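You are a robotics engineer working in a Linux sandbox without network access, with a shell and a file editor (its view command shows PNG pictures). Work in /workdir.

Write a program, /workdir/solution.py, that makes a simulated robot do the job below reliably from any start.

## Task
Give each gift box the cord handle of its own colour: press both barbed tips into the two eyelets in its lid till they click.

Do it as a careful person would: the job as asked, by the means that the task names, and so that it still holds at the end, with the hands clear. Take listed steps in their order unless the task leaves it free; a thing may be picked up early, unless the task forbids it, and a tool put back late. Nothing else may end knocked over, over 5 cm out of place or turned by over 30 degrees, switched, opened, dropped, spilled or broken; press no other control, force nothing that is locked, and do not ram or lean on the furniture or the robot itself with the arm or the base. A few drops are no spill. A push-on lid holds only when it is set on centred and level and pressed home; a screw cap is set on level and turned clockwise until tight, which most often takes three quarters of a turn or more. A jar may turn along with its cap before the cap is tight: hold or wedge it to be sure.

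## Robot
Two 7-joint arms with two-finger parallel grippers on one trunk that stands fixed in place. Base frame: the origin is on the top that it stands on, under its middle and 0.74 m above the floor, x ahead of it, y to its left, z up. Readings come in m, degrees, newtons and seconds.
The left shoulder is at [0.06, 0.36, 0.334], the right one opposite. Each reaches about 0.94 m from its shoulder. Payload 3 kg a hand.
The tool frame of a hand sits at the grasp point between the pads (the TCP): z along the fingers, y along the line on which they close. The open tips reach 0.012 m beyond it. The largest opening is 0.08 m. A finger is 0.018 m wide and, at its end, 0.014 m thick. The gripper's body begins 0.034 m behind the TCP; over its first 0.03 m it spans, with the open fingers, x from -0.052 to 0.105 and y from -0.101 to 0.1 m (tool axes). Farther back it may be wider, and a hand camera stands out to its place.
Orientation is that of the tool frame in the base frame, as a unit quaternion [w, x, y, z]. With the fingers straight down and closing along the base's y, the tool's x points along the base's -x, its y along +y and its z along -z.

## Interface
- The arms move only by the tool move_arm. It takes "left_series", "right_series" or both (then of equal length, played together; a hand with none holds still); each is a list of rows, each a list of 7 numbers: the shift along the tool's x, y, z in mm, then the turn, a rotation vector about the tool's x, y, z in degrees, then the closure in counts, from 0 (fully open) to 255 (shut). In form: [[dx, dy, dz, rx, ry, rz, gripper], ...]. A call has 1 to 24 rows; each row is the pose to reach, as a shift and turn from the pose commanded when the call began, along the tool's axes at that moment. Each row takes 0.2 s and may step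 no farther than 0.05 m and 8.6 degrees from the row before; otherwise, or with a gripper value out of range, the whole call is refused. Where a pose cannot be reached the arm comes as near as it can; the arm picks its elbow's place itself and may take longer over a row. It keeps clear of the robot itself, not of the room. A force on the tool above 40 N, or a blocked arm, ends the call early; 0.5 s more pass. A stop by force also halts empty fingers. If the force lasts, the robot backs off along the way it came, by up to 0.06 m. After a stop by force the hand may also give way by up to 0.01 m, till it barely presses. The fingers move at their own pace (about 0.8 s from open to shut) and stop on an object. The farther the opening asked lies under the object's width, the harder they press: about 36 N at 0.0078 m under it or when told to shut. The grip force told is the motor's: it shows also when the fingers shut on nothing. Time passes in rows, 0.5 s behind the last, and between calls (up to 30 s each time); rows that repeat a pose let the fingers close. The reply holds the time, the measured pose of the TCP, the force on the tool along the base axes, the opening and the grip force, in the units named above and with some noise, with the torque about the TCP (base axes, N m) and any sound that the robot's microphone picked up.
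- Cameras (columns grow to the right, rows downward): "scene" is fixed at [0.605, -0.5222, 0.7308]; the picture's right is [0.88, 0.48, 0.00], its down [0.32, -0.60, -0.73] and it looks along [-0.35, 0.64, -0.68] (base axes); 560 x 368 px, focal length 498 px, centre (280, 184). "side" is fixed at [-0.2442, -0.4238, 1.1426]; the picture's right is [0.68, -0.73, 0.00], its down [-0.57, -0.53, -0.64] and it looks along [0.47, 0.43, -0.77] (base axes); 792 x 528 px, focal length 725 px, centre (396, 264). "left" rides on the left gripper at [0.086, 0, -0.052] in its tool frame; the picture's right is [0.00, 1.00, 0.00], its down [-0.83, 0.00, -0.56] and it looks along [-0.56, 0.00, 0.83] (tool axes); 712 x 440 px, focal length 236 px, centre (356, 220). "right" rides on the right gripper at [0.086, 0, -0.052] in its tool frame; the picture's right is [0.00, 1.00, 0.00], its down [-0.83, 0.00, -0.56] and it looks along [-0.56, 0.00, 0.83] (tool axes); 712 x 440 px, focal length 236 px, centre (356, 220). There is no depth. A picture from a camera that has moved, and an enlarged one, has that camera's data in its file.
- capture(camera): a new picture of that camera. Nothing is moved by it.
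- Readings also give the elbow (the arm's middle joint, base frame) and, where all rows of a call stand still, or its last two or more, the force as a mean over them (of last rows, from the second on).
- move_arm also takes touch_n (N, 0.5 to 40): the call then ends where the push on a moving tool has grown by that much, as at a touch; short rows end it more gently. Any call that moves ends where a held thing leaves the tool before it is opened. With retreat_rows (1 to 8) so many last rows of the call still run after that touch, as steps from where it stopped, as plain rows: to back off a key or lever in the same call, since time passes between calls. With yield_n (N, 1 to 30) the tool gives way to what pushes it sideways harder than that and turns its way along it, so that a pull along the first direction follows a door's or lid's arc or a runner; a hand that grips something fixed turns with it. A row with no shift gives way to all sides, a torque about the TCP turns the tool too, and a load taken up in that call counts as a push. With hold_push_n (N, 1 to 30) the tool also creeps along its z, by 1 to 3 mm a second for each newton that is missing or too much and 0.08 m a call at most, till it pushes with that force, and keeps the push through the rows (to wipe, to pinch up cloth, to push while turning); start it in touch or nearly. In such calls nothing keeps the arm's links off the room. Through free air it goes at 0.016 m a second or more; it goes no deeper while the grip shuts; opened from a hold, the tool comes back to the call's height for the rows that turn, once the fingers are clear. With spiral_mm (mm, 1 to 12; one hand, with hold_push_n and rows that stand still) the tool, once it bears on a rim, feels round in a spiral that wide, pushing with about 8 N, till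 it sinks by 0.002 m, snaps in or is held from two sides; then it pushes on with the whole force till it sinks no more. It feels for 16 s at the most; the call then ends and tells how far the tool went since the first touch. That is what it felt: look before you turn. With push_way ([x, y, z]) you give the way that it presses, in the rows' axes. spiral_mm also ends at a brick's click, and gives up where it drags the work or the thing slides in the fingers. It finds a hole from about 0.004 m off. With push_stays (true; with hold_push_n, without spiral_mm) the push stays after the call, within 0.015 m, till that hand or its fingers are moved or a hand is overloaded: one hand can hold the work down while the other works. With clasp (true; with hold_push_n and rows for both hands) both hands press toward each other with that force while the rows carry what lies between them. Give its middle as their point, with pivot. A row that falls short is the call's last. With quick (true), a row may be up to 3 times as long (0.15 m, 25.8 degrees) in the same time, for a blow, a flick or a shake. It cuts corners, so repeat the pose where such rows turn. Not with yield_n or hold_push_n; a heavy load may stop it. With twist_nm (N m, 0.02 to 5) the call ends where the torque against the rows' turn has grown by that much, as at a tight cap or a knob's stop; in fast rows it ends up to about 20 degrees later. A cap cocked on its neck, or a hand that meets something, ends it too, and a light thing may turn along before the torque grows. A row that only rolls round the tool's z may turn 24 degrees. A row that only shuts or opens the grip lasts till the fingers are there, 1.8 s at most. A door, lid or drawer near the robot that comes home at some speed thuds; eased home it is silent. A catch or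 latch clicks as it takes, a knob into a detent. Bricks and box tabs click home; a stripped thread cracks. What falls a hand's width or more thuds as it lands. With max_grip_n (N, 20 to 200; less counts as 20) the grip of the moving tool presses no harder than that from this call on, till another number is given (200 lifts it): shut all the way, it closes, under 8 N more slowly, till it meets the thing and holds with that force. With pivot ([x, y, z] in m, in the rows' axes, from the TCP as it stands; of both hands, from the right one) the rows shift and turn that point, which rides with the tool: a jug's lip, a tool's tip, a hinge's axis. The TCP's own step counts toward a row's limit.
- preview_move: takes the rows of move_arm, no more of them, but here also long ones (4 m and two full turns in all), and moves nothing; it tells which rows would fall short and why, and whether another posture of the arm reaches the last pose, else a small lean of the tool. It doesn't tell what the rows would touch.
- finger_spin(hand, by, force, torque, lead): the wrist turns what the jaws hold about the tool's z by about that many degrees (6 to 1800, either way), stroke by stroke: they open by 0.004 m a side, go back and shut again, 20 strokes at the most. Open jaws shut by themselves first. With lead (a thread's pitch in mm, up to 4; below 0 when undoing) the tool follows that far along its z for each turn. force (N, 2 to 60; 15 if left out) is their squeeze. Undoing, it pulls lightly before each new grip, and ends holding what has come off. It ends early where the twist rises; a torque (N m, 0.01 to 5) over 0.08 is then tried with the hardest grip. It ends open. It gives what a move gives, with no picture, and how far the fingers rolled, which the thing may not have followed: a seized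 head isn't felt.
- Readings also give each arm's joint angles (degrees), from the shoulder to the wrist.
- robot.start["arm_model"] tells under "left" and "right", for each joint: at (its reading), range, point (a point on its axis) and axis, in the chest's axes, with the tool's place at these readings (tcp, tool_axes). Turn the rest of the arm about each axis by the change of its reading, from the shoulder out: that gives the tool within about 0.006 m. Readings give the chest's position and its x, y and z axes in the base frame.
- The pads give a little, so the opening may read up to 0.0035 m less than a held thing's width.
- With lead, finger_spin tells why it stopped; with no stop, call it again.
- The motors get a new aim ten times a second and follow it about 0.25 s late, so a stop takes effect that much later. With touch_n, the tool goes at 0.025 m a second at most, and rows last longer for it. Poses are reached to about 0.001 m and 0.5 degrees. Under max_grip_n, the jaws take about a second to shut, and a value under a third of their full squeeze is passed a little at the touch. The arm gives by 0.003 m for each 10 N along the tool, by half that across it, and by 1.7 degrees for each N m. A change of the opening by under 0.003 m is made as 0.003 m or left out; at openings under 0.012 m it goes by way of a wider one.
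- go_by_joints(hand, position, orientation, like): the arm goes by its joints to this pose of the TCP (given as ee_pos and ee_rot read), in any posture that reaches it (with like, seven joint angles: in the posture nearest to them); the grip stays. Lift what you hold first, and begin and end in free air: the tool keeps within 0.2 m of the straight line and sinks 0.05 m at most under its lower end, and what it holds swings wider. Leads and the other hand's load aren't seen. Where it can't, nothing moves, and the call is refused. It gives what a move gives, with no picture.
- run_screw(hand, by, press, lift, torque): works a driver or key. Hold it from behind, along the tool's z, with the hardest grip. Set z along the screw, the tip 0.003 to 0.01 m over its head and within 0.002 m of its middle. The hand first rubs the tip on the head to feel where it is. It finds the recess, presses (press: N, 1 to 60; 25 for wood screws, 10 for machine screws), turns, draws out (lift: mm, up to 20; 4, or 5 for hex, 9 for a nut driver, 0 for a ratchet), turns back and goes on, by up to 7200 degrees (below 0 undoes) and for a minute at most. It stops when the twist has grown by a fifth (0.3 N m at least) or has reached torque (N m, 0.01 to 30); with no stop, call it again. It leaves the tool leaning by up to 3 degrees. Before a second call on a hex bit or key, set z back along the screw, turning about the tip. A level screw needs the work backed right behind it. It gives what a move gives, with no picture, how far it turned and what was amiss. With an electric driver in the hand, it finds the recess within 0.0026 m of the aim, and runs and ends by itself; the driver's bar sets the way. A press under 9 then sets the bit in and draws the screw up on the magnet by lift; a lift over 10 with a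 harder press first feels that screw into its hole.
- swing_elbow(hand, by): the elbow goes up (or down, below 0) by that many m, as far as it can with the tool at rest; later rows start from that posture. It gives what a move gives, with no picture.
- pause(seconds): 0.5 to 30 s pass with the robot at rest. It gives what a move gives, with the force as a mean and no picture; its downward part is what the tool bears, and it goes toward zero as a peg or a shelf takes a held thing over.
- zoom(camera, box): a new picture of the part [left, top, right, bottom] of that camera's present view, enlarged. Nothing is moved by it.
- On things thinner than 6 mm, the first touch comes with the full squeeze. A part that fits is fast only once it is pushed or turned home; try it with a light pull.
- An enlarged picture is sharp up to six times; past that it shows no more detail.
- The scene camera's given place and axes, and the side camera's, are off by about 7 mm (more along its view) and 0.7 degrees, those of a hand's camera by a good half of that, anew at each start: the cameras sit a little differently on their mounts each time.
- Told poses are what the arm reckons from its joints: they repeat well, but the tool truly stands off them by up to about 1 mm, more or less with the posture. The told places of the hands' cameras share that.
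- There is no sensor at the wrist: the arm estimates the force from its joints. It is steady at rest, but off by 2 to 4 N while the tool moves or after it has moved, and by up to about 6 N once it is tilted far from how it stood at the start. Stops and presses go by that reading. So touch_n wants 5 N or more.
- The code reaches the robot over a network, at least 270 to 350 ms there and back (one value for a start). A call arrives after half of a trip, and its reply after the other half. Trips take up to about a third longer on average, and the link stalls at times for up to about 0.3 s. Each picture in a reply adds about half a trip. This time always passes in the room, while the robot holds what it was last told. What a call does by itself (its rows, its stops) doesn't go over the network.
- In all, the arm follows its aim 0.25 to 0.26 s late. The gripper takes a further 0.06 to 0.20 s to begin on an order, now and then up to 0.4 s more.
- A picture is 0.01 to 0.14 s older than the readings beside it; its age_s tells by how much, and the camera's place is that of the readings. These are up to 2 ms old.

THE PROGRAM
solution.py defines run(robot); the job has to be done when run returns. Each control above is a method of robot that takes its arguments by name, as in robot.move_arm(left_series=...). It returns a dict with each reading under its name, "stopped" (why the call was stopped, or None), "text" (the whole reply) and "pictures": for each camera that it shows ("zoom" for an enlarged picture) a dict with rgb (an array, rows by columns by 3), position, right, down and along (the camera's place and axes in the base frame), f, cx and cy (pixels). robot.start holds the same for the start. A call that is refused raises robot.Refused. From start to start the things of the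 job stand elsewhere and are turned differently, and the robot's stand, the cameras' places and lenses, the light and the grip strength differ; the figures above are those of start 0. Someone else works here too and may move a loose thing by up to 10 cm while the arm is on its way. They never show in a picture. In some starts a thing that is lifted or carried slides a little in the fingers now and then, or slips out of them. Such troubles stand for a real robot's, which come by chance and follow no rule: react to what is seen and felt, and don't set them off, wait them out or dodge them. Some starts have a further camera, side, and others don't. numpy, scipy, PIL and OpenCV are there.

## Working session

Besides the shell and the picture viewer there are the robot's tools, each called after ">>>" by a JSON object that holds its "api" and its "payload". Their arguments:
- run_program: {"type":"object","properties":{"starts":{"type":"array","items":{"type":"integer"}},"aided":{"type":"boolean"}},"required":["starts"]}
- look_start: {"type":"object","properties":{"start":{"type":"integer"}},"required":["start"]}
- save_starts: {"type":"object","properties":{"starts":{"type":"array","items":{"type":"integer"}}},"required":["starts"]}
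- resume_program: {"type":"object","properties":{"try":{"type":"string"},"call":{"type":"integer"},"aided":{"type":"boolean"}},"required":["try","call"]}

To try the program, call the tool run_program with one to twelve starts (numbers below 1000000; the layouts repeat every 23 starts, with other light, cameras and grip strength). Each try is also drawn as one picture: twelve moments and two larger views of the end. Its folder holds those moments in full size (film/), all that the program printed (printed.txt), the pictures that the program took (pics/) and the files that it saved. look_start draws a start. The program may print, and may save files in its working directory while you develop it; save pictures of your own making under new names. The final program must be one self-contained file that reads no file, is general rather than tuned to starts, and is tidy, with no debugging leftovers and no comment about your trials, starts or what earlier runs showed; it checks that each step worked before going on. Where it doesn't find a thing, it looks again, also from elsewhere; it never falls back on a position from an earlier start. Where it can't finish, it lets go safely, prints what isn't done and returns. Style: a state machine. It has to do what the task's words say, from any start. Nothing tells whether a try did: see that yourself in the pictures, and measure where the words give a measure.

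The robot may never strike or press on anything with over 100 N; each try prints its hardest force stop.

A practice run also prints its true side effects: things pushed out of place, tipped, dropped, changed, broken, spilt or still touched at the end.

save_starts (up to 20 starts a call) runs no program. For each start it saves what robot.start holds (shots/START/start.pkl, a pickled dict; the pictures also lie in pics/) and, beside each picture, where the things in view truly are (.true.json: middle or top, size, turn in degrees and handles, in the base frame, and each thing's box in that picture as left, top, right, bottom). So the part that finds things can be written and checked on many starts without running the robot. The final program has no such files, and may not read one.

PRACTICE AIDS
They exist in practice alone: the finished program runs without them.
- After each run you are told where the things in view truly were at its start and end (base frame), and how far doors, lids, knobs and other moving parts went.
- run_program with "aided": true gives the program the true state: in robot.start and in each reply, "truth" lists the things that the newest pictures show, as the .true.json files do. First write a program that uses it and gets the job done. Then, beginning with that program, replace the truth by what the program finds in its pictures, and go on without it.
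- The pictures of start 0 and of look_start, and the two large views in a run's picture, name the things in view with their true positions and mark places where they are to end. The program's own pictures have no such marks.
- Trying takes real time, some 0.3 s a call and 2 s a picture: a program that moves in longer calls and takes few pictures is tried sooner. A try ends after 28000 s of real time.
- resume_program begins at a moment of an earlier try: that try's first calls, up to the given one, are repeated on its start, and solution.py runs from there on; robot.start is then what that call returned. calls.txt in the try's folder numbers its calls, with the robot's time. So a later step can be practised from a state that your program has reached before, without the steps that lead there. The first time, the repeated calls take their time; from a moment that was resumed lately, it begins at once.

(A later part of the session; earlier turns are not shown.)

```bash
cd /workdir && cat src/d_world.py
```

```text
# ---------------------------------------------------------------- the table and what is on it

@dataclass(eq=False)
class Box:
    hue: float
    middle: np.ndarray
    angle: float
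    seated: list = field(default_factory=lambda: [False, False])
    mishaps: int = 0
    tried: list = field(default_factory=list)

    @property
    def empty(self):
        return [which for which in (0, 1) if not self.seated[which]]

    @property
    def anchor(self):
        """Where the cord leaves the tip that is in, or None."""
        return self.eyelet(self.seated.index(True)) + SLEEVE_LENGTH * UP if any(self.seated) else None

    def eyelet(self, which):
        return self.middle + (which - 0.5) * EYELET_GAP * heading(self.angle)

    def corners(self):
        axes = np.array([heading(self.angle), heading(self.angle + 90.0), UP])
        return self.middle * [1, 1, 0.5] + (np.array(list(product((-1, 1), repeat=3))) * BOX_HALF) @ axes


@dataclass(eq=False)
class Tip:
    """A tip that lies flat: the middle of its sleeve's front face and its barb's heading.

    It is covered when another handle lies across its cord.
    """
    box: Box
    front: np.ndarray
    angle: float
    score: float = 0.0
    covered: bool = False

    @property
    def middle(self):
        return self.front - SLEEVE_LENGTH / 2 * heading(self.angle)

    @property
    def grip(self):
        return self.front - GRIP_BACK * heading(self.angle)

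    def is_apart_from(self, other):
        return np.linalg.norm(self.middle - other.middle) > 0.011


@dataclass(eq=False)
class Hold:
    """A tip in the fingers: its nose in the tool frame, and its slant from the tool's x toward the tool's z.

    Its yaw is how far it points out of the plane between the pads.
    """
    nose: np.ndarray
    slant: float
    yaw: float = 0.0
    is_seen: bool = True

    @classmethod
    def of(cls, tip, place, turn):
        axis = unit(heading(tip.angle) @ turn * [1, 0, 1])
        return cls((tip.grip - place) @ turn * [1, 0, 1] + (BARB_LENGTH + GRIP_BACK) * axis, bearing(axis[::2]))

    @property
    def axis(self):
        return heading(self.slant)[[0, 2, 1]]

    @property
    def middle(self):
        return self.nose - TIP_LENGTH / 2 * self.axis

    @property
    def stick_out(self):
        return self.nose @ self.axis

    @property
    def is_fit_to_press(self):
        """Whether the tip slants so that the hand can set it upright, and is held near the end of its sleeve."""
        return 27.0 < self.slant < 62.0 and abs(self.yaw) < 5.0 and 0.026 < self.stick_out < 0.0355

    def is_like(self, other):
        return length(self.nose - other.nose) < 0.0013 and abs(self.slant - other.slant) < 3.0

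    def upright(self, place, angle):
        """The hand's pose that has the nose at a place, pointing down."""
        return pose_with(self.nose, place, angle, 90.0 - self.slant)


class World:
    """What the arms have to keep clear of."""

    def __init__(self):
        self.boxes = []
        self.tips = []
        self.cords = {}
        self.chart_foot = 0.52

    def distance(self, points, arm=None):
        """From points to the nearest thing on the table or round it; for an arm, the other arm is one of them."""
        x, y, z = np.moveaxis(points, -1, 0)
        behind = x - self.chart_foot
        gaps = [np.maximum(0.486 * z - 0.874 * behind, z - 0.235), 0.19 - behind, 0.56 - np.abs(y),
                rod_distance(points, (0, 0, 0), (0, 0, 0.04), 0.06),
                block_distance(points, (-0.015, 0, 0.1), 0.0, (0.1, 0.035, 0.02)),
                rod_distance(points, *POLE)]
        if arm is not None:
            gaps += [rod_distance(points, *ends, 0.125) for ends in zip(arm.neighbour, arm.neighbour[1:])]
        for box in self.boxes:
            gaps.append(block_distance(points, box.middle * [1, 1, 0.5], box.angle, BOX_HALF))
            gaps += [rod_distance(points, box.eyelet(which), box.eyelet(which) + 0.02 * UP, 0.007)
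                     for which in (0, 1) if box.seated[which]]
        return np.min(gaps, 0)

    def hand_cost(self, arm, place, turn, slack=0.0):
        """How tight it is for the hand at each tool pose; infinite where it would touch."""
        body = place[:, None] + HAND_BODY[:, :3] @ turn.transpose(0, 2, 1)
        fingers = place[:, None] + HAND_FINGERS[:, :3] @ turn.transpose(0, 2, 1)
        gaps = np.minimum(self.distance(body, arm), rod_distance(body, arm.foot, arm.foot + 0.08 * UP, 0.11))
        room = (np.minimum(gaps + slack, body[..., 2] + 0.004) - HAND_BODY[:, 3]).min(1)
        return 2 * squeeze(room, 0.005, 0.025) + squeeze(self.distance(fingers).min(1) + slack / 3, 0.001, 0.004)

    def cord_gap(self, start, end, boxes):
        """How far from a line on the table the handles of these boxes keep, but for a few specks."""
        places = np.vstack([np.ones((6, 3))] + [self.cords[box] for box in boxes if box in self.cords])
        return np.partition(rod_distance(places * LEVEL, start * LEVEL, end * LEVEL, 0.0), 5)[5]

    def tangle(self, start, end, box):
        """How likely this box's handle is to catch another when laid along a line: from 0 to 1."""
        gap = self.cord_gap(start, end, [other for other in self.boxes if other is not box])
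        return float(np.clip((0.06 - gap) / 0.05, 0.0, 1.0) ** 2)

    def table_room(self, arms, start, end):
        """How far a line on the table keeps from the boxes, the chart and the robot."""
        places = np.linspace(start, end, 6) * LEVEL + 0.03 * UP
        return min(self.distance(places, arm).min() for arm in arms)

    def arm_cost(self, arm, joints, slack=0.0):
        """How tight it is for the arm in each posture; the elbow, whose place is unsure, shuns the cameras' pole."""
        links = arm.chain.link_spheres(joints)
        room = np.minimum(self.distance(links, arm), links[..., 2]).min(1) - LINK_RADIUS + slack
        from_pole = rod_distance(links, *POLE).min(1) - LINK_RADIUS + slack
        return squeeze(room, 0.005, 0.05) + 4.0 * squeeze(from_pole, 0.015, 0.06)


def squeeze(room, least, ample):
    """A cost that is nothing with ample room, 1 with the least, and infinite below that."""
    return np.where(room < least, np.inf, np.clip((ample - room) / (ample - least), 0.0, 1.0) ** 2)


# ---------------------------------------------------------------- planning

@dataclass(eq=False)
class Plan:
    """Poses for a hand to follow, with the arm's postures at the first and the last of them."""
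    cost: float
    arm: Arm
    poses: np.ndarray
    joints: tuple
    about: object = None
    is_sweep: bool = False

    def is_like(self, other):
        off = np.abs(self.poses[-1] - other.poses[-1])
        return self.arm is other.arm and off[:3].max() < 0.03 and np.abs(wrap(off[3:])).max() < 12.0


def easiest(plans):
    return sorted((plan for plan in plans if np.isfinite(plan.cost)), key=lambda plan: plan.cost)


def fresh_first(plans, box):
    """The plans, easiest first; what was tried before for the box's next tip costs more, and so does that arm."""
    def repeats(plan):
        return sum(1.0 * (plan.arm is old.arm) + 3.0 * plan.is_like(old) for old in box.tried)

    return easiest(replace(plan, cost=plan.cost + repeats(plan)) for plan in plans)


def least_cost(plans):
    return min((plan.cost for plan in plans), default=np.inf)


def rehearse(world, arm, joints, paths, slack=0.0):
    """The strain on an arm that follows each path from a posture at its first pose.

    Near a limit of one of its joints, the elbow's apart, the robot swings the arm in ways that can't be foreseen.
    So it does where a nearly straight wrist has to whirl round.
    """
    strain = world.arm_cost(arm, joints, slack)
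    for k in range(1, paths.shape[1]):
        change = paths[:, k] - paths[:, k - 1]
        change[:, 3] = wrap(change[:, 3])
        count = int((np.abs(change) / [0.07, 0.07, 0.07, 15.0, 15.0]).max()) + 1
        for step in range(1, count + 1):
            before = joints
            joints, margins = arm.chain.solve(*frames(paths[:, k - 1] + change * step / count), before, rounds=4)
            margins = margins + 250.0 * slack
            limits = squeeze(margins.min(1), 4.0, 22.0) + 3.0 * squeeze(np.delete(margins, 3, 1).min(1), 4.0, 16.0)
            whirl = np.clip(np.abs(joints - before)[:, 4] / 15.0 - 1.5, 0.0, 3.0)
            strain = np.maximum(strain, limits + whirl + world.arm_cost(arm, joints, slack))
    return joints, strain


def rate(world, arm, options, key=0):
    """Plans for those options (path, cost of its own, what it is about) that the arm can follow, easiest first.

    The postures are sought at the pose numbered key.
    """
    if not options:
        return []
    paths = np.array([option[0] for option in options], float)
    place, turn = frames(paths)
    tight = np.zeros(len(paths))
    for k in sorted(range(paths.shape[1]), key=lambda k: abs(k - key)):
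        free = np.isfinite(tight)
        tight[free] = np.maximum(tight[free], world.hand_cost(arm, place[free, k], turn[free, k]))
    index = np.flatnonzero(np.isfinite(tight))
    joints, count = arm.chain.seeds(place[index, key], turn[index, key])
    index = np.repeat(index, count)
    for k in range(key, -1, -1):
        joints, margins = arm.chain.solve(place[index, k], turn[index, k], joints, fresh=k == key)
        keep = np.flatnonzero(margins.min(1) > 4.0)
        keep = keep[np.unique(np.c_[index[keep], np.round(joints[keep] / 8.0)], return_index=True, axis=0)[1]]
        index, joints = index[keep], joints[keep]
    if not len(index):
        return []
    last, strain = rehearse(world, arm, joints, paths[index])
    total = tight[index] + strain + (joints[:, 2] ** 2 + last[:, 2] ** 2) / 200.0 ** 2
    best = {(index[i], *np.round(joints[i, 4:] / 90.0)): i for i in np.argsort(-total)}
    return easiest(Plan(total[i] + options[n][1], arm, paths[n], (joints[i], last[i]), options[n][2])
                   for (n, *_), i in best.items())


def routes(world, arm, start, goal, load=None):
    """(cost, postures to go through) for the ways from one posture to another, easiest first.

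    The load is the box whose handle is in the hand. It is carried low over the open table;
    where its cord is fast in the box, the hand stays near there and turns little.
    """
    anchor = load and load.anchor
    ends, turns = arm.chain.forward(np.array([start, goal]))[:2]
    cramped = np.isinf(world.hand_cost(arm, ends[:1], turns[:1]) + world.arm_cost(arm, start[None]))[0]
    ways = [[goal]]
    if anchor is None:
        ways += [[(start + goal) / 2 + [swing, -lift, 0, -lift / 2, 0, 0, 0], goal]
                 for lift, swing in product((15, 30), (0, -25, 25))] + [[PARK_JOINTS, goal]]
    for count in (1, 2, 3):
        share = np.arange(1, count + 1)[:, None] / (count + 1)
        places = ends[0] + (ends[1] - ends[0]) * share + 0.02 * UP
        joints, margins = arm.chain.solve(places, turns[0], start + (goal - start) * share, lever=0.0)
        if margins.min() > 2.0:
            ways.append([*joints, goal])

    def cost(way):
        stops = [start, *way]
        joints = np.vstack([np.linspace(a, b, 24 // len(way) + 2)[1:] for a, b in zip(stops, stops[1:])])
        place, turn = arm.chain.forward(joints)[:2]
        tight = world.hand_cost(arm, place, turn) + world.arm_cost(arm, joints)
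        escape = np.argmax(np.isfinite(tight)) if cramped else 0
        dip = max(ends[:, 2].min() - 0.02 - place[:, 2].min(), 0.0)
        total = tight[escape:].max() + 0.5 * escape + 30 * dip + 0.1 * len(way)
        if load is not None:
            total += 8 * np.maximum(place.max(0) - [load.middle[0], np.inf, CARRY_Z + 0.04], 0.0).sum()
        if anchor is not None:
            swing = length(spin_of(turn[:-1].transpose(0, 2, 1) @ turn[1:])).sum()
            total += squeeze(CORD_LENGTH - np.linalg.norm(place - anchor, axis=1).max(), 0.025, 0.05)
            total += (np.degrees(swing) / 180.0) ** 4
        return float(total)

    return sorted((way for way in zip(map(cost, ways), ways) if np.isfinite(way[0])), key=lambda way: way[0])


def effort(start, goal):
    return float((((goal - start) / 250.0) ** 2).sum())


def reached_from(world, start, plans, load=None, count=6):
    """The easiest of the plans when the way to them from a posture is counted in."""
    plans = easiest(replace(plan, cost=plan.cost + effort(start, plan.joints[0])) for plan in plans)[:count]
    for plan in plans:
        ways = routes(world, plan.arm, start, plan.joints[0], load)
        plan.cost += ways[0][0] if ways else np.inf
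    return easiest(plans)


def grasp_pose(tip, angle, tilt):
    """The pose that has the sleeve between the pads and the fingers' lowest edge just off the table."""
    return np.r_[tip.grip[:2], finger_drop(tilt) + (0.0015 if abs(tilt) > 20.0 else 0.0023), angle, tilt]


def way_down(grasp, box):
    """Straight down to a grasp, from as high as the tip can be lifted again."""
    return [at_height(grasp, 0.14 if any(box.seated) else CARRY_Z), raised(grasp, 0.11), raised(grasp, 0.035), grasp]


def way_in(hold, eyelet, angle):
    """From over the eyelet to the seat, and away along the fingers."""
    seat = hold.upright(eyelet - BARB_LENGTH * UP, angle)
    return [hold.upright(eyelet + HOVER * UP, angle), seat, backed_off(seat)]


def crowding(world, tip):
    """The cost of cords and tips where the fingers close on a tip; another handle's cord may be lifted along."""
    place, side = tip.grip, heading(tip.angle + 90.0)
    own = min(world.cord_gap(place + 0.02 * way, place + 0.026 * way, [tip.box]) for way in (side, -side))
    other = world.cord_gap(place - 0.024 * side, place + 0.024 * side, set(world.boxes) - {tip.box})
    blocked = any(length(near.middle - place - 0.021 * way) < 0.02
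                  for near, way in product(set(world.tips) - {tip}, (side, -side)))
    return 1.5 * (own < 0.008) + 7.0 * (other < 0.014) + 8.0 * blocked + 4.0 * tip.covered


def usual_hold(slant):
    """How a tip sits in fingers that took it leaning toward its barb."""
    tip = Tip(None, SLEEVE_RADIUS * UP, 0.0)
    return Hold.of(tip, *frames(grasp_pose(tip, 180.0, -slant)))


def slant_cost(slant):
    return ((slant - SLANTS[0]) / 15.0) ** 2


def plan_takes(world, arm, tips, slant, skews=(0.0,)):
    """Plans for taking any of these tips with the fingers leaning toward the barb."""
    def has_room(tip, skew):
        """At the steepest slant the hand's heel is too low to pass over another tip."""
        heel = tip.front - HEEL_BACK * heading(tip.angle + skew)
        others = [other for other in world.tips if other.box is not tip.box]
        return slant < max(SLANTS) or all(length(other.middle - heel) > 0.04 for other in others)

    options = [(way_down(grasp_pose(tip, tip.angle + 180.0 + skew, -slant), tip.box),
                slant_cost(slant) + SKEWS[skew], tip) for tip, skew in product(tips, skews) if has_room(tip, skew)]
    return rate(world, arm, options, key=3)


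def plan_any_take(world, arm, tips, turns=(180.0,), skews=(0.0,)):
    """Plans for taking a tip in whatever way there is room for; with the camera over its barb it can be regripped."""
    options = [(way_down(grasp_pose(tip, tip.angle + turn + skew, tilt), tip.box),
                (tilt / 60.0) ** 2 + DETOUR_COST * (not turn) + SKEWS[skew] / 2, tip)
               for tip, turn, skew, tilt in product(tips, turns, skews, (-42, -28, -14, 0, 14, 24))]
    return rate(world, arm, options, key=3)


def plan_sweeps(world, arm, tips):
    """Plans for pushing any of these tips toward the open table, the fingers passing over its cord."""
    options = []
    for tip, way in product(tips, range(105, 256, 15)):
        start, end = (tip.middle + far * heading(way) for far in (-0.024, 0.04))
        cost = 2.0 * abs(heading(way) @ heading(tip.angle)) + 4.0 * world.tangle(start, end, tip.box)
        cost += 3.0 * squeeze(world.table_room([arm], end, end), 0.03, 0.12)
        for turn, tilt in product((180, 150, 210, 0), (0.0, 20.0, -20.0)) if np.isfinite(cost) else ():
            first, last = (np.r_[place[:2], finger_drop(tilt) + 0.005, way + turn, tilt] for place in (start, end))
            options.append((way_down(first, tip.box) + [last], cost, tip))
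    return [replace(plan, is_sweep=True) for plan in rate(world, arm, options, key=3)]


def plan_last_eyelet(world, arm, hold, box):
    """Plans for pressing a held tip into the eyelet that is left."""
    which, = box.empty
    eyelet = box.eyelet(which)
    to_first = bearing(box.middle - eyelet)
    options = [([hold.upright(eyelet + 0.08 * UP, angle)] + way_in(hold, eyelet, angle),
                float(abs(wrap(angle + 180.0 - to_first)) < 25.0), which) for angle in PRESS_HEADINGS]
    return rate(world, arm, options, key=2)


def plan_first_eyelet(world, arm, hold, box, ways_out):
    """Plans for letting the hanging tip down on the table and going on from there to an eyelet in view.

    A cord that is laid out straight behind the hand would run back under the held tip.
    """
    seats = rate(world, arm, [(way_in(hold, box.eyelet(which), angle), 0.0, (which, angle))
                              for which, angle in product((0, 1), PRESS_HEADINGS)], key=1)
    seats, plans = sorted({seat.about for seat in seats}), []
    for swings in ((0.0,), (-35.0, 35.0), (-75.0, 75.0)):
        options = []
        for (which, out, cost), (there, angle), swing in product(ways_out, seats, swings):
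            if which == there and abs(wrap(out - angle)) >= 75.0:
                last = way_in(hold, box.eyelet(which), angle)
                path = []
                for far, z, upright, share in LAY_OUT_PATH:
                    place = last[0][:3] + far * heading(out) - share * HANG_AHEAD * heading(angle + share * swing)
                    path.append(np.r_[place[:2], z, angle + share * swing, last[0][4] - upright])
                is_under_tip = abs(wrap(out - angle)) > 155.0
                options.append((path + last, cost + abs(swing) / 100.0 + is_under_tip, which))
        plans += rate(world, arm, options, key=len(LAY_OUT_PATH) + 1)
        if least_cost(plans) < 4.0:
            break
    return easiest(plans)


def second_tip_costs(world, arms, tips):
    """For places where a box's second tip might lie: how hard it would be to take it at all, and to press it in."""
    any_way, direct = dict.fromkeys(tips, 10.0), dict.fromkeys(tips, 10.0)
    for arm in arms:
        for take in plan_any_take(world, arm, tips):
            any_way[take.about] = min(any_way[take.about], take.cost)
        for slant in SLANTS:
            presses = plan_last_eyelet(world, arm, usual_hold(slant), tips[0].box)
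            for take, press in product(plan_takes(world, arm, tips, slant), presses):
                twist = (wrap(press.poses[0, 3] - take.poses[0, 3]) / 130.0) ** 4
                cost = take.cost + press.cost + effort(take.joints[0], press.joints[0]) + twist
                direct[take.about] = min(direct[take.about], cost)
    return np.array(list(any_way.values())), np.array(list(direct.values()))


def lay_outs(world, arms, box):
    """For a box without tips: (eyelet, heading from it, cost) for each good way to lay out the second tip."""
    found = []
    for which in () if any(box.seated) else (0, 1):
        tips = [Tip(box, (box.eyelet(which) + LAY_OUT * heading(out)) * LEVEL + SLEEVE_RADIUS * UP, out)
                for out in range(60, 301, 10)]
        box.seated[which] = True
        any_way, direct = second_tip_costs(world, arms, tips)
        box.seated[which] = False
        costs = gaussian_filter1d(0.8 * any_way + 0.2 * direct, 1.0, mode="constant", cval=10.0) + 0.5 * direct.min()
        for tip, cost in zip(tips, costs):
            line = tip.front - 0.06 * heading(tip.angle), tip.front + 0.02 * heading(tip.angle)
            if world.table_room(arms, *line) > 0.025:
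                found.append((which, tip.angle, cost + 6.0 * world.tangle(*line, box)))
    return sorted(found, key=lambda way: way[2])[:10]


def plan_press(world, arm, hold, box, ways_out):
    """Plans for pressing a held tip into the box."""
    if any(box.seated):
        return fresh_first(plan_last_eyelet(world, arm, hold, box), box)
    return fresh_first(plan_first_eyelet(world, arm, hold, box, ways_out), box)


def plan_presses(world, arms, box):
    """For each arm and slant: the plans for pressing the box's next tip in."""
    ways_out = lay_outs(world, arms, box)
    return {(arm, slant): plan_press(world, arm, usual_hold(slant), box, ways_out)
            for arm, slant in product(arms, SLANTS)}


def onward_cost(world, joints, presses, box):
    """How hard it is to get from a posture to the best of these presses; only a tethered tip may have no way there."""
    return least_cost(reached_from(world, joints, presses, box) if any(box.seated) else presses)


def plan_handle(world, arms, box, tips):
    """Plans for getting at one of these tips, with what follows counted in: the press, or else a regrip first."""
    plans, presses = [], plan_presses(world, arms, box)
    for arm in arms:
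        for slant in SLANTS:
            plans += [replace(take, cost=take.cost + onward_cost(world, take.joints[0], presses[arm, slant], box))
                      for take in plan_takes(world, arm, tips, slant, SKEWS)[:4]]
        rest = min(least_cost(ways) + HAND_OVER_COST * (presser is not arm) for (presser, _), ways in presses.items())
        detours = plan_any_take(world, arm, tips, (180.0, 0.0), SKEWS)
        detours += plan_sweeps(world, arm, tips) if box.mishaps or not detours else []
        rest = DETOUR_COST + min(rest, 20.0) + any(box.seated)
        plans += [replace(plan, cost=plan.cost + rest + SWEEP_COST * plan.is_sweep) for plan in detours]
    return easiest(plans)


def free_spots(world, arms, box):
    """(cost, tip, where its cord comes from) for places where a box's tip can be laid."""
    def lying(place, angle):
        return Tip(box, place * LEVEL + SLEEVE_RADIUS * UP, angle)

    if any(box.seated):
        turns = LAY_TURNS + (DOUBLING_TURNS if box.mishaps > 4 else ())
        spots = [((turn / 90.0) ** 2, lying(box.anchor + (LAY_OUT - abs(turn) / 4000) * heading(out), out + turn),
                  box.anchor + 0.08 * heading(out)) for out, turn in product(range(70, 291, 10), turns)]
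    else:
        tips = [lying(np.array([x, y, 0.0]), angle) for x, y, angle in
                product((0.16, 0.22, 0.28, 0.34), np.arange(-0.4, 0.41, 0.08), range(0, 360, 30))]
        spots = [(0.3 * bool(bend), tip, tip.front - TRAIL * heading(tip.angle + bend))
                 for tip, bend in product(tips, (0, -50, 50))]
    return [(cost + 6.0 * world.tangle(source, tip.front, box), tip, source) for cost, tip, source in spots
            if world.table_room(arms, source, tip.front) > 0.025]


def later_costs(world, presses, tips):
    """For places where a tip might be left: how hard it would be for either hand to take it and press it in."""
    costs = dict.fromkeys(tips, 20.0)
    for (arm, slant), plans in presses.items():
        for take in plan_takes(world, arm, list(costs), slant) if plans else []:
            costs[take.about] = min(costs[take.about], HAND_OVER_COST + take.cost + least_cost(plans))
    return [costs[tip] for tip in tips]


def plan_lay_down(world, arms, arm, hold, box, regrip):
    """Plans for laying the held tip flat, or with its barb a little up, and its cord drawn out behind it.

    Those that are about a tip end with a new grip on it, the others with the hand drawn back.
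    """
    backward = hold.axis[0] < 0
    flat = -wrap(hold.slant - 180.0 * backward)
    tilts = {np.clip(flat - up, -50.0, 24.0): up / 15.0 for up in ((0.0,) if backward else (BARB_UP, 0.0))}
    gripped = hold.nose - (BARB_LENGTH + GRIP_BACK) * hold.axis
    stops = ((0.0, 0.12),) if any(box.seated) else ((1.0, 0.32), (1.0, 0.245), (0.45, 0.115))
    spots, presses, plans = free_spots(world, arms, box), plan_presses(world, arms, box), []
    slants = [slant for slant in SLANTS if regrip and not backward and presses[arm, slant]]
    for slant in slants + [None] if spots else []:
        takes = [grasp_pose(tip, tip.angle + 180.0, -(slant or SLANTS[0])) for _, tip, _ in spots]
        tight = world.hand_cost(arm, *frames(takes))
        if not slant:
            tight = np.minimum(tight, 3.0) + later_costs(world, presses, [tip for _, tip, _ in spots])
        options = []
        for ((cost, tip, source), take, more), tilt in product(zip(spots, takes, tight), tilts):
            place = take[:3] * LEVEL + SLEEVE_RADIUS * UP - 0.003 * tilts[tilt] * heading(tip.angle)
            end = pose_with(gripped, place, take[3] - 180.0 * backward, tilt)
            end[2] = max(end[2], grasp_pose(tip, 0.0, tilt)[2]) + 0.001
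            back = np.r_[(source - end[:3])[:2], 0.0, 0.0, 0.0]
            last = take if slant else backed_off(end)
            path = [at_height(end + share * back, z) for share, z in stops] + [raised(end, 0.025), end]
            options.append((path + [last, at_height(last, 0.14)], cost + more + tilts[tilt], tip if slant else None))
        options = sorted(options, key=lambda option: option[1])[:400]
        for plan in fresh_first(rate(world, arm, options, key=len(stops) + 2), box)[:8]:
            onward = onward_cost(world, plan.joints[-1], presses[arm, slant], box) if slant else 0.0
            plans.append(replace(plan, cost=plan.cost + onward + slant_cost(slant or SLANTS[0])))
    return easiest(plans)


def plan_put_back(world, arm, grasp, box):
    """Plans for putting the held tip back where it was taken."""
    return rate(world, arm, [(way_down(grasp, box) + [raised(grasp, 0.035), raised(grasp, 0.11)], 40.0, None)], key=3)
```

```bash
cd /workdir && cp solution.py /tmp/final_040.py && cp -r src /tmp/src_040
```

```text
(no output)
```

>>> {"api": "run_program", "payload": {"starts": [230,231,232,233,234,235,236,237,238,239,240,241]}}

```text
start 230: the program ran to its end; ended at 649 s after 360 calls; force stops 0; side effects: none; picture: runs/040_start230/film.png
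truly, at the start (base frame, m): purple cord handle middle [0.228, 0.011, 0.003]; purple cord tip middle [0.293, 0.051, 0.007], turned -81.0 degrees; purple cord tip middle [0.302, -0.008, 0.007], turned -81.0 degrees; pink cord handle middle [0.237, -0.12, 0.003]; pink cord tip middle [0.296, -0.073, 0.007], turned -75.0 degrees; pink cord tip middle [0.312, -0.131, 0.007], turned -75.0 degrees; green cord handle middle [0.24, 0.312, 0.003]; green cord tip middle [0.316, 0.306, 0.007], turned -118.0 degrees; green cord tip middle [0.288, 0.253, 0.007], turned -118.0 degrees; purple cord spool middle [0.635, 0.53, 0.045], turned -90.0 degrees; handle chart middle [0.613, 0.127, 0.113], turned -92.0 degrees; purple gift box middle [0.449, 0.236, 0.03], turned -78.0 degrees; pink gift box middle [0.435, 0.044, 0.03], turned -84.0 degrees; green gift box middle [0.445, -0.124, 0.03], turned -117.0 degrees
truly, at the end (base frame, m): purple cord handle middle [0.46, 0.245, 0.076]; purple cord tip middle [0.441, 0.271, 0.066], turned 117.0 degrees; purple cord tip middle [0.456, 0.201, 0.066], turned 36.0 degrees; pink cord handle middle [0.466, 0.051, 0.063]; pink cord tip middle [0.439, 0.008, 0.066], turned 172.0 degrees; pink cord tip middle [0.432, 0.08, 0.066], turned -39.0 degrees; green cord handle middle [0.474, -0.127, 0.065]; green cord tip middle [0.461, -0.092, 0.066], turned 172.0 degrees; green cord tip middle [0.429, -0.156, 0.066], turned -148.0 degrees

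start 231: the program ran to its end; ended at 622 s after 346 calls; force stops 0; side effects: none; picture: runs/040_start231/film.png
truly, at the start (base frame, m): purple cord handle middle [0.247, -0.017, 0.003]; purple cord tip middle [0.319, -0.015, 0.007], turned -107.0 degrees; purple cord tip middle [0.301, -0.074, 0.006], turned -107.0 degrees; pink cord handle middle [0.2, -0.2, 0.003]; pink cord tip middle [0.245, -0.138, 0.007], turned -59.0 degrees; pink cord tip middle [0.276, -0.19, 0.007], turned -59.0 degrees; green cord handle middle [0.174, -0.031, 0.003]; green cord tip middle [0.213, 0.034, 0.006], turned -59.0 degrees; green cord tip middle [0.243, -0.012, 0.007], turned -66.0 degrees; green gift box middle [0.451, -0.274, 0.03], turned -104.0 degrees; purple cord spool middle [0.635, 0.38, 0.045], turned -90.0 degrees; purple gift box middle [0.422, 0.1, 0.03], turned -62.0 degrees; handle chart middle [0.616, -0.127, 0.113], turned -93.0 degrees; pink gift box middle [0.414, -0.056, 0.03], turned -79.0 degrees; green webbing roll middle [0.625, -0.53, 0.013], turned -90.0 degrees
truly, at the end (base frame, m): purple cord handle middle [0.425, 0.127, 0.073]; purple cord tip middle [0.439, 0.068, 0.066], turned 169.0 degrees; purple cord tip middle [0.405, 0.132, 0.066], turned -62.0 degrees; pink cord handle middle [0.436, -0.059, 0.072]; pink cord tip middle [0.406, -0.02, 0.066], turned 140.0 degrees; pink cord tip middle [0.421, -0.091, 0.066], turned 147.0 degrees; green cord handle middle [0.46, -0.279, 0.072]; green cord tip middle [0.46, -0.24, 0.066], turned 129.0 degrees; green cord tip middle [0.442, -0.31, 0.066], turned -36.0 degrees

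start 232: the program ran to its end; ended at 545 s after 315 calls; force stops 0; side effects: none; picture: runs/040_start232/film.png
truly, at the start (base frame, m): purple cord handle middle [0.226, -0.042, 0.003]; purple cord tip middle [0.286, 0.004, 0.007], turned -76.0 degrees; purple cord tip middle [0.301, -0.054, 0.007], turned -76.0 degrees; pink cord handle middle [0.263, -0.128, 0.003]; pink cord tip middle [0.334, -0.102, 0.007], turned -94.0 degrees; pink cord tip middle [0.331, -0.162, 0.007], turned -94.0 degrees; green cord handle middle [0.213, 0.154, 0.003]; green cord tip middle [0.281, 0.187, 0.007], turned -87.0 degrees; green cord tip middle [0.284, 0.127, 0.007], turned -87.0 degrees; purple gift box middle [0.468, 0.207, 0.03], turned -95.0 degrees; purple cord spool middle [0.635, 0.48, 0.045], turned -90.0 degrees; handle chart middle [0.623, 0.034, 0.113], turned -93.0 degrees; green gift box middle [0.438, -0.129, 0.03], turned -106.0 degrees; green webbing roll middle [0.625, -0.43, 0.013], turned -90.0 degrees; pink gift box middle [0.43, 0.049, 0.03], turned -108.0 degrees
truly, at the end (base frame, m): purple cord handle middle [0.463, 0.185, 0.074]; purple cord tip middle [0.471, 0.243, 0.066], turned 100.0 degrees; purple cord tip middle [0.464, 0.171, 0.066], turned 38.0 degrees; pink cord handle middle [0.462, 0.048, 0.064]; pink cord tip middle [0.419, 0.014, 0.066], turned -177.0 degrees; pink cord tip middle [0.441, 0.083, 0.066], turned -39.0 degrees; green cord handle middle [0.455, -0.143, 0.07]; green cord tip middle [0.448, -0.095, 0.066], turned 135.0 degrees; green cord tip middle [0.428, -0.164, 0.066], turned -171.0 degrees

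start 233: the program ran to its end; ended at 668 s after 375 calls; force stops 0; side effects: none; picture: runs/040_start233/film.png
truly, at the start (base frame, m): purple cord handle middle [0.209, 0.035, 0.003]; purple cord tip middle [0.265, 0.086, 0.007], turned -72.0 degrees; purple cord tip middle [0.284, 0.029, 0.007], turned -72.0 degrees; pink cord handle middle [0.202, -0.114, 0.003]; pink cord tip middle [0.278, -0.105, 0.007], turned -106.0 degrees; pink cord tip middle [0.261, -0.162, 0.007], turned -106.0 degrees; green cord handle middle [0.189, 0.175, 0.003]; green cord tip middle [0.262, 0.195, 0.007], turned -99.0 degrees; green cord tip middle [0.253, 0.135, 0.007], turned -99.0 degrees; handle chart middle [0.61, -0.007, 0.113], turned -87.0 degrees; purple gift box middle [0.439, 0.229, 0.03], turned -110.0 degrees; pink gift box middle [0.416, 0.038, 0.03], turned -120.0 degrees; green gift box middle [0.426, -0.196, 0.03], turned -94.0 degrees; purple cord spool middle [0.635, 0.48, 0.045], turned -90.0 degrees
truly, at the end (base frame, m): purple cord handle middle [0.47, 0.219, 0.062]; purple cord tip middle [0.427, 0.195, 0.066], turned -152.0 degrees; purple cord tip middle [0.452, 0.263, 0.066], turned 37.0 degrees; pink cord handle middle [0.444, 0.031, 0.066]; pink cord tip middle [0.398, 0.006, 0.066], turned -149.0 degrees; pink cord tip middle [0.433, 0.069, 0.066], turned -27.0 degrees; green cord handle middle [0.455, -0.193, 0.063]; green cord tip middle [0.428, -0.16, 0.066], turned 142.0 degrees; green cord tip middle [0.423, -0.232, 0.066], turned -158.0 degrees

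start 234: the program ran to its end; ended at 640 s after 348 calls; force stops 0; side effects: none; picture: runs/040_start234/film.png
truly, at the start (base frame, m): purple cord handle middle [0.278, -0.085, 0.003]; purple cord tip middle [0.343, -0.045, 0.007], turned -82.0 degrees; purple cord tip middle [0.351, -0.105, 0.007], turned -82.0 degrees; pink cord handle middle [0.226, -0.205, 0.003]; pink cord tip middle [0.284, -0.156, 0.007], turned -72.0 degrees; pink cord tip middle [0.302, -0.213, 0.007], turned -72.0 degrees; green cord handle middle [0.181, 0.021, 0.003]; green cord tip middle [0.254, 0.043, 0.007], turned -96.0 degrees; green cord tip middle [0.247, -0.017, 0.007], turned -96.0 degrees; green gift box middle [0.432, -0.234, 0.03], turned -76.0 degrees; green webbing roll middle [0.625, -0.53, 0.013], turned -90.0 degrees; handle chart middle [0.617, -0.124, 0.113], turned -94.0 degrees; purple gift box middle [0.421, 0.095, 0.03], turned -95.0 degrees; purple cord spool middle [0.635, 0.38, 0.045], turned -90.0 degrees; pink gift box middle [0.431, -0.077, 0.03], turned -92.0 degrees
truly, at the end (base frame, m): purple cord handle middle [0.452, 0.093, 0.061]; purple cord tip middle [0.424, 0.13, 0.066], turned 17.0 degrees; purple cord tip middle [0.418, 0.059, 0.066], turned -3.0 degrees; pink cord handle middle [0.422, -0.1, 0.074]; pink cord tip middle [0.432, -0.041, 0.066], turned 167.0 degrees; pink cord tip middle [0.43, -0.113, 0.066], turned 61.0 degrees; green cord handle middle [0.463, -0.227, 0.063]; green cord tip middle [0.441, -0.269, 0.066], turned 148.0 degrees; green cord tip middle [0.423, -0.199, 0.066], turned -26.0 degrees

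start 235: the program ran to its end; ended at 733 s after 444 calls; force stops 0; side effects: none; picture: runs/040_start235/film.png
truly, at the start (base frame, m): purple cord handle middle [0.163, -0.056, 0.003]; purple cord tip middle [0.212, 0.002, 0.007], turned -64.0 degrees; purple cord tip middle [0.238, -0.052, 0.007], turned -64.0 degrees; pink cord handle middle [0.032, -0.139, 0.003]; pink cord tip middle [0.1, -0.106, 0.007], turned -88.0 degrees; pink cord tip middle [0.102, -0.166, 0.007], turned -88.0 degrees; green cord handle middle [0.13, 0.116, 0.003]; green cord tip middle [0.167, 0.183, 0.007], turned -52.0 degrees; green cord tip middle [0.204, 0.136, 0.007], turned -52.0 degrees; handle chart middle [0.527, 0.024, 0.113], turned -89.0 degrees; pink gift box middle [0.347, -0.05, 0.03], turned -106.0 degrees; green gift box middle [0.338, -0.206, 0.03], turned -83.0 degrees; purple cord spool middle [0.535, 0.43, 0.045], turned -90.0 degrees; purple gift box middle [0.317, 0.124, 0.03], turned -87.0 degrees
truly, at the end (base frame, m): purple cord handle middle [0.331, 0.129, 0.079]; purple cord tip middle [0.316, 0.16, 0.066], turned 103.0 degrees; purple cord tip middle [0.319, 0.088, 0.066], turned 161.0 degrees; pink cord handle middle [0.361, -0.056, 0.075]; pink cord tip middle [0.337, -0.085, 0.066], turned -16.0 degrees; pink cord tip middle [0.357, -0.015, 0.066], turned -12.0 degrees; green cord handle middle [0.351, -0.206, 0.074]; green cord tip middle [0.342, -0.242, 0.066], turned 70.0 degrees; green cord tip middle [0.334, -0.17, 0.066], turned 59.0 degrees

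start 236: the program ran to its end; ended at 626 s after 363 calls; force stops 0; side effects: none; picture: runs/040_start236/film.png
truly, at the start (base frame, m): purple cord handle middle [0.263, -0.09, 0.003]; purple cord tip middle [0.338, -0.092, 0.007], turned -115.0 degrees; purple cord tip middle [0.313, -0.147, 0.007], turned -115.0 degrees; pink cord handle middle [0.137, -0.154, 0.003]; pink cord tip middle [0.208, -0.126, 0.007], turned -92.0 degrees; pink cord tip middle [0.206, -0.186, 0.007], turned -92.0 degrees; green cord handle middle [0.257, 0.071, 0.003]; green cord tip middle [0.331, 0.086, 0.007], turned -102.0 degrees; green cord tip middle [0.319, 0.027, 0.007], turned -102.0 degrees; handle chart middle [0.618, 0.012, 0.113], turned -92.0 degrees; green gift box middle [0.406, -0.279, 0.03], turned -93.0 degrees; purple cord spool middle [0.635, 0.38, 0.045], turned -90.0 degrees; purple gift box middle [0.449, 0.097, 0.03], turned -68.0 degrees; pink gift box middle [0.439, -0.093, 0.03], turned -71.0 degrees; green webbing roll middle [0.625, -0.53, 0.013], turned -90.0 degrees
truly, at the end (base frame, m): purple cord handle middle [0.465, 0.11, 0.07]; purple cord tip middle [0.436, 0.13, 0.066], turned -11.0 degrees; purple cord tip middle [0.462, 0.063, 0.066], turned 18.0 degrees; pink cord handle middle [0.443, -0.105, 0.072]; pink cord tip middle [0.427, -0.059, 0.066], turned -3.0 degrees; pink cord tip middle [0.451, -0.128, 0.066], turned -52.0 degrees; green cord handle middle [0.405, -0.273, 0.075]; green cord tip middle [0.408, -0.243, 0.066], turned 133.0 degrees; green cord tip middle [0.404, -0.315, 0.066], turned -117.0 degrees

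start 237: the program ran to its end; ended at 595 s after 332 calls; force stops 0; side effects: none; picture: runs/040_start237/film.png
truly, at the start (base frame, m): purple cord handle middle [0.292, 0.016, 0.003]; purple cord tip middle [0.339, 0.076, 0.007], turned -62.0 degrees; purple cord tip middle [0.368, 0.023, 0.007], turned -62.0 degrees; pink cord handle middle [0.258, -0.194, 0.003]; pink cord tip middle [0.307, -0.135, 0.007], turned -63.0 degrees; pink cord tip middle [0.334, -0.189, 0.007], turned -63.0 degrees; green cord handle middle [0.136, 0.13, 0.003]; green cord tip middle [0.211, 0.143, 0.007], turned -104.0 degrees; green cord tip middle [0.197, 0.084, 0.007], turned -104.0 degrees; purple gift box middle [0.422, 0.166, 0.03], turned -99.0 degrees; green gift box middle [0.429, -0.172, 0.03], turned -111.0 degrees; handle chart middle [0.624, 0.035, 0.113], turned -91.0 degrees; pink gift box middle [0.456, 0.008, 0.03], turned -94.0 degrees; green webbing roll middle [0.625, -0.43, 0.013], turned -90.0 degrees; purple cord spool middle [0.635, 0.48, 0.045], turned -90.0 degrees
truly, at the end (base frame, m): purple cord handle middle [0.403, 0.171, 0.074]; purple cord tip middle [0.417, 0.131, 0.066], turned -112.0 degrees; purple cord tip middle [0.428, 0.202, 0.066], turned -10.0 degrees; pink cord handle middle [0.488, 0.009, 0.064]; pink cord tip middle [0.454, -0.028, 0.066], turned 19.0 degrees; pink cord tip middle [0.459, 0.044, 0.066], turned 86.0 degrees; green cord handle middle [0.46, -0.176, 0.065]; green cord tip middle [0.416, -0.206, 0.066], turned 180.0 degrees; green cord tip middle [0.442, -0.139, 0.066], turned -30.0 degrees; pink gift box middle [0.456, 0.008, 0.03], turned -94.0 degrees; purple gift box middle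 [0.422, 0.166, 0.03], turned -99.0 degrees; handle chart middle [0.624, 0.035, 0.113], turned -91.0 degrees

start 238: the program ran to its end; ended at 696 s after 420 calls; force stops 0; side effects: none; picture: runs/040_start238/film.png
truly, at the start (base frame, m): purple cord handle middle [0.135, -0.011, 0.003]; purple cord tip middle [0.197, 0.039, 0.006], turned -80.0 degrees; purple cord tip middle [0.208, -0.025, 0.006], turned -81.0 degrees; pink cord handle middle [0.093, -0.055, 0.003]; pink cord tip middle [0.153, -0.003, 0.006], turned -61.0 degrees; pink cord tip middle [0.164, -0.059, 0.006], turned -70.0 degrees; green cord handle middle [0.179, 0.12, 0.003]; green cord tip middle [0.242, 0.163, 0.007], turned -79.0 degrees; green cord tip middle [0.253, 0.104, 0.007], turned -79.0 degrees; handle chart middle [0.524, 0.123, 0.113], turned -89.0 degrees; green gift box middle [0.328, -0.054, 0.03], turned -86.0 degrees; pink gift box middle [0.345, 0.085, 0.03], turned -90.0 degrees; purple cord spool middle [0.535, 0.53, 0.045], turned -90.0 degrees; purple gift box middle [0.352, 0.25, 0.03], turned -96.0 degrees; green webbing roll middle [0.525, -0.38, 0.013], turned -90.0 degrees
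truly, at the end (base frame, m): purple cord handle middle [0.384, 0.256, 0.063]; purple cord tip middle [0.348, 0.214, 0.066], turned -162.0 degrees; purple cord tip middle [0.355, 0.285, 0.066], turned 19.0 degrees; pink cord handle middle [0.361, 0.09, 0.076]; pink cord tip middle [0.345, 0.121, 0.066], turned 76.0 degrees; pink cord tip middle [0.346, 0.049, 0.066], turned 43.0 degrees; green cord handle middle [0.307, -0.066, 0.073]; green cord tip middle [0.33, -0.09, 0.066], turned -121.0 degrees; green cord tip middle [0.325, -0.018, 0.066], turned 29.0 degrees; pink gift box middle [0.345, 0.085, 0.03], turned -90.0 degrees; green gift box middle [0.328, -0.054, 0.03], turned -86.0 degrees

start 239: the program ran to its end; ended at 648 s after 356 calls; force stops 0; side effects: none; picture: runs/040_start239/film.png
truly, at the start (base frame, m): purple cord handle middle [0.32, -0.095, 0.003]; purple cord tip middle [0.377, -0.045, 0.007], turned -72.0 degrees; purple cord tip middle [0.396, -0.102, 0.007], turned -72.0 degrees; pink cord handle middle [0.195, -0.179, 0.003]; pink cord tip middle [0.247, -0.124, 0.007], turned -66.0 degrees; pink cord tip middle [0.271, -0.179, 0.007], turned -66.0 degrees; green cord handle middle [0.154, 0.114, 0.003]; green cord tip middle [0.229, 0.105, 0.007], turned -120.0 degrees; green cord tip middle [0.199, 0.053, 0.007], turned -120.0 degrees; handle chart middle [0.618, 0.031, 0.113], turned -90.0 degrees; purple gift box middle [0.45, 0.166, 0.03], turned -116.0 degrees; green gift box middle [0.421, -0.229, 0.03], turned -70.0 degrees; green webbing roll middle [0.625, -0.48, 0.013], turned -90.0 degrees; purple cord spool middle [0.635, 0.43, 0.045], turned -90.0 degrees; pink gift box middle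 [0.453, -0.005, 0.03], turned -93.0 degrees
truly, at the end (base frame, m): purple cord handle middle [0.479, 0.154, 0.061]; purple cord tip middle [0.465, 0.198, 0.066], turned 11.0 degrees; purple cord tip middle [0.434, 0.133, 0.066], turned 38.0 degrees; pink cord handle middle [0.468, -0.009, 0.075]; pink cord tip middle [0.451, -0.041, 0.066], turned 37.0 degrees; pink cord tip middle [0.455, 0.031, 0.066], turned -62.0 degrees; green cord handle middle [0.399, -0.236, 0.072]; green cord tip middle [0.433, -0.263, 0.066], turned 177.0 degrees; green cord tip middle [0.408, -0.195, 0.066], turned -45.0 degrees

start 240: the program ran to its end; ended at 559 s after 330 calls; force stops 0; side effects: none; picture: runs/040_start240/film.png
truly, at the start (base frame, m): purple cord handle middle [0.257, -0.049, 0.003]; purple cord tip middle [0.332, -0.037, 0.007], turned -104.0 degrees; purple cord tip middle [0.318, -0.095, 0.007], turned -104.0 degrees; pink cord handle middle [0.173, -0.149, 0.003]; pink cord tip middle [0.231, -0.099, 0.007], turned -72.0 degrees; pink cord tip middle [0.249, -0.157, 0.007], turned -72.0 degrees; green cord handle middle [0.25, 0.036, 0.003]; green cord tip middle [0.287, 0.102, 0.007], turned -52.0 degrees; green cord tip middle [0.324, 0.055, 0.007], turned -52.0 degrees; green gift box middle [0.468, -0.194, 0.03], turned -94.0 degrees; purple gift box middle [0.446, 0.182, 0.03], turned -118.0 degrees; purple cord spool middle [0.635, 0.43, 0.045], turned -90.0 degrees; handle chart middle [0.614, -0.018, 0.113], turned -91.0 degrees; pink gift box middle [0.427, -0.043, 0.03], turned -113.0 degrees; green webbing roll middle [0.625, -0.48, 0.013], turned -90.0 degrees
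truly, at the end (base frame, m): purple cord handle middle [0.475, 0.178, 0.067]; purple cord tip middle [0.428, 0.15, 0.066], turned -147.0 degrees; purple cord tip middle [0.463, 0.214, 0.066], turned -44.0 degrees; pink cord handle middle [0.459, -0.048, 0.064]; pink cord tip middle [0.413, -0.077, 0.066], turned 173.0 degrees; pink cord tip middle [0.441, -0.01, 0.066], turned -49.0 degrees; green cord handle middle [0.481, -0.201, 0.076]; green cord tip middle [0.471, -0.158, 0.066], turned 177.0 degrees; green cord tip middle [0.466, -0.23, 0.066], turned 52.0 degrees

start 241: the program ran to its end; ended at 568 s after 333 calls; force stops 0; side effects: none; picture: runs/040_start241/film.png
truly, at the start (base frame, m): purple cord handle middle [0.265, 0.048, 0.003]; purple cord tip middle [0.339, 0.062, 0.007], turned -102.0 degrees; purple cord tip middle [0.326, 0.003, 0.007], turned -102.0 degrees; pink cord handle middle [0.219, -0.096, 0.003]; pink cord tip middle [0.289, -0.068, 0.007], turned -91.0 degrees; pink cord tip middle [0.288, -0.128, 0.007], turned -91.0 degrees; green cord handle middle [0.187, 0.163, 0.003]; green cord tip middle [0.261, 0.179, 0.007], turned -101.0 degrees; green cord tip middle [0.249, 0.12, 0.007], turned -101.0 degrees; handle chart middle [0.624, 0.049, 0.113], turned -87.0 degrees; purple gift box middle [0.453, 0.222, 0.03], turned -117.0 degrees; green gift box middle [0.447, -0.123, 0.03], turned -80.0 degrees; pink gift box middle [0.46, 0.029, 0.03], turned -94.0 degrees; purple cord spool middle [0.635, 0.48, 0.045], turned -90.0 degrees
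truly, at the end (base frame, m): purple cord handle middle [0.483, 0.214, 0.063]; purple cord tip middle [0.436, 0.189, 0.066], turned 170.0 degrees; purple cord tip middle [0.469, 0.253, 0.066], turned -37.0 degrees; pink cord handle middle [0.492, 0.034, 0.063]; pink cord tip middle [0.463, 0.065, 0.066], turned 107.0 degrees; pink cord tip middle [0.458, -0.007, 0.066], turned 22.0 degrees; green cord handle middle [0.477, -0.116, 0.062]; green cord tip middle [0.441, -0.087, 0.066], turned 152.0 degrees; green cord tip middle [0.453, -0.158, 0.066], turned 171.0 degrees
```

```bash
cd /workdir; ls runs/040_start230 runs/040_start230/film; for d in runs/040_*; do echo $d $(wc -c < $d/printed.txt) $(grep -c snap $d/calls.txt); done; head -5 runs/040_start230/calls.txt; cat runs/040_*/printed.txt | head
```

```text
runs/040_start230:
calls.txt
film
film.png
pics
printed.txt
solution.py

runs/040_start230/film:
00_0s.png
01_28s.png
02_53s.png
03_101s.png
04_130s.png
05_174s.png
06_217s.png
07_281s.png
08_355s.png
09_443s.png
10_553s.png
11_649s.png
runs/040_start230 0 0
runs/040_start231 0 0
runs/040_start232 0 0
runs/040_start233 0 0
runs/040_start234 0 0
runs/040_start235 0 0
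runs/040_start236 0 0
runs/040_start237 0 0
runs/040_start238 0 0
runs/040_start239 0 0
runs/040_start240 0 0
runs/040_start241 0 0
1 1.5 s move_arm
2 3.4 s move_arm
3 7.4 s go_by_joints
4 11.9 s go_by_joints
5 14.4 s go_by_joints
```

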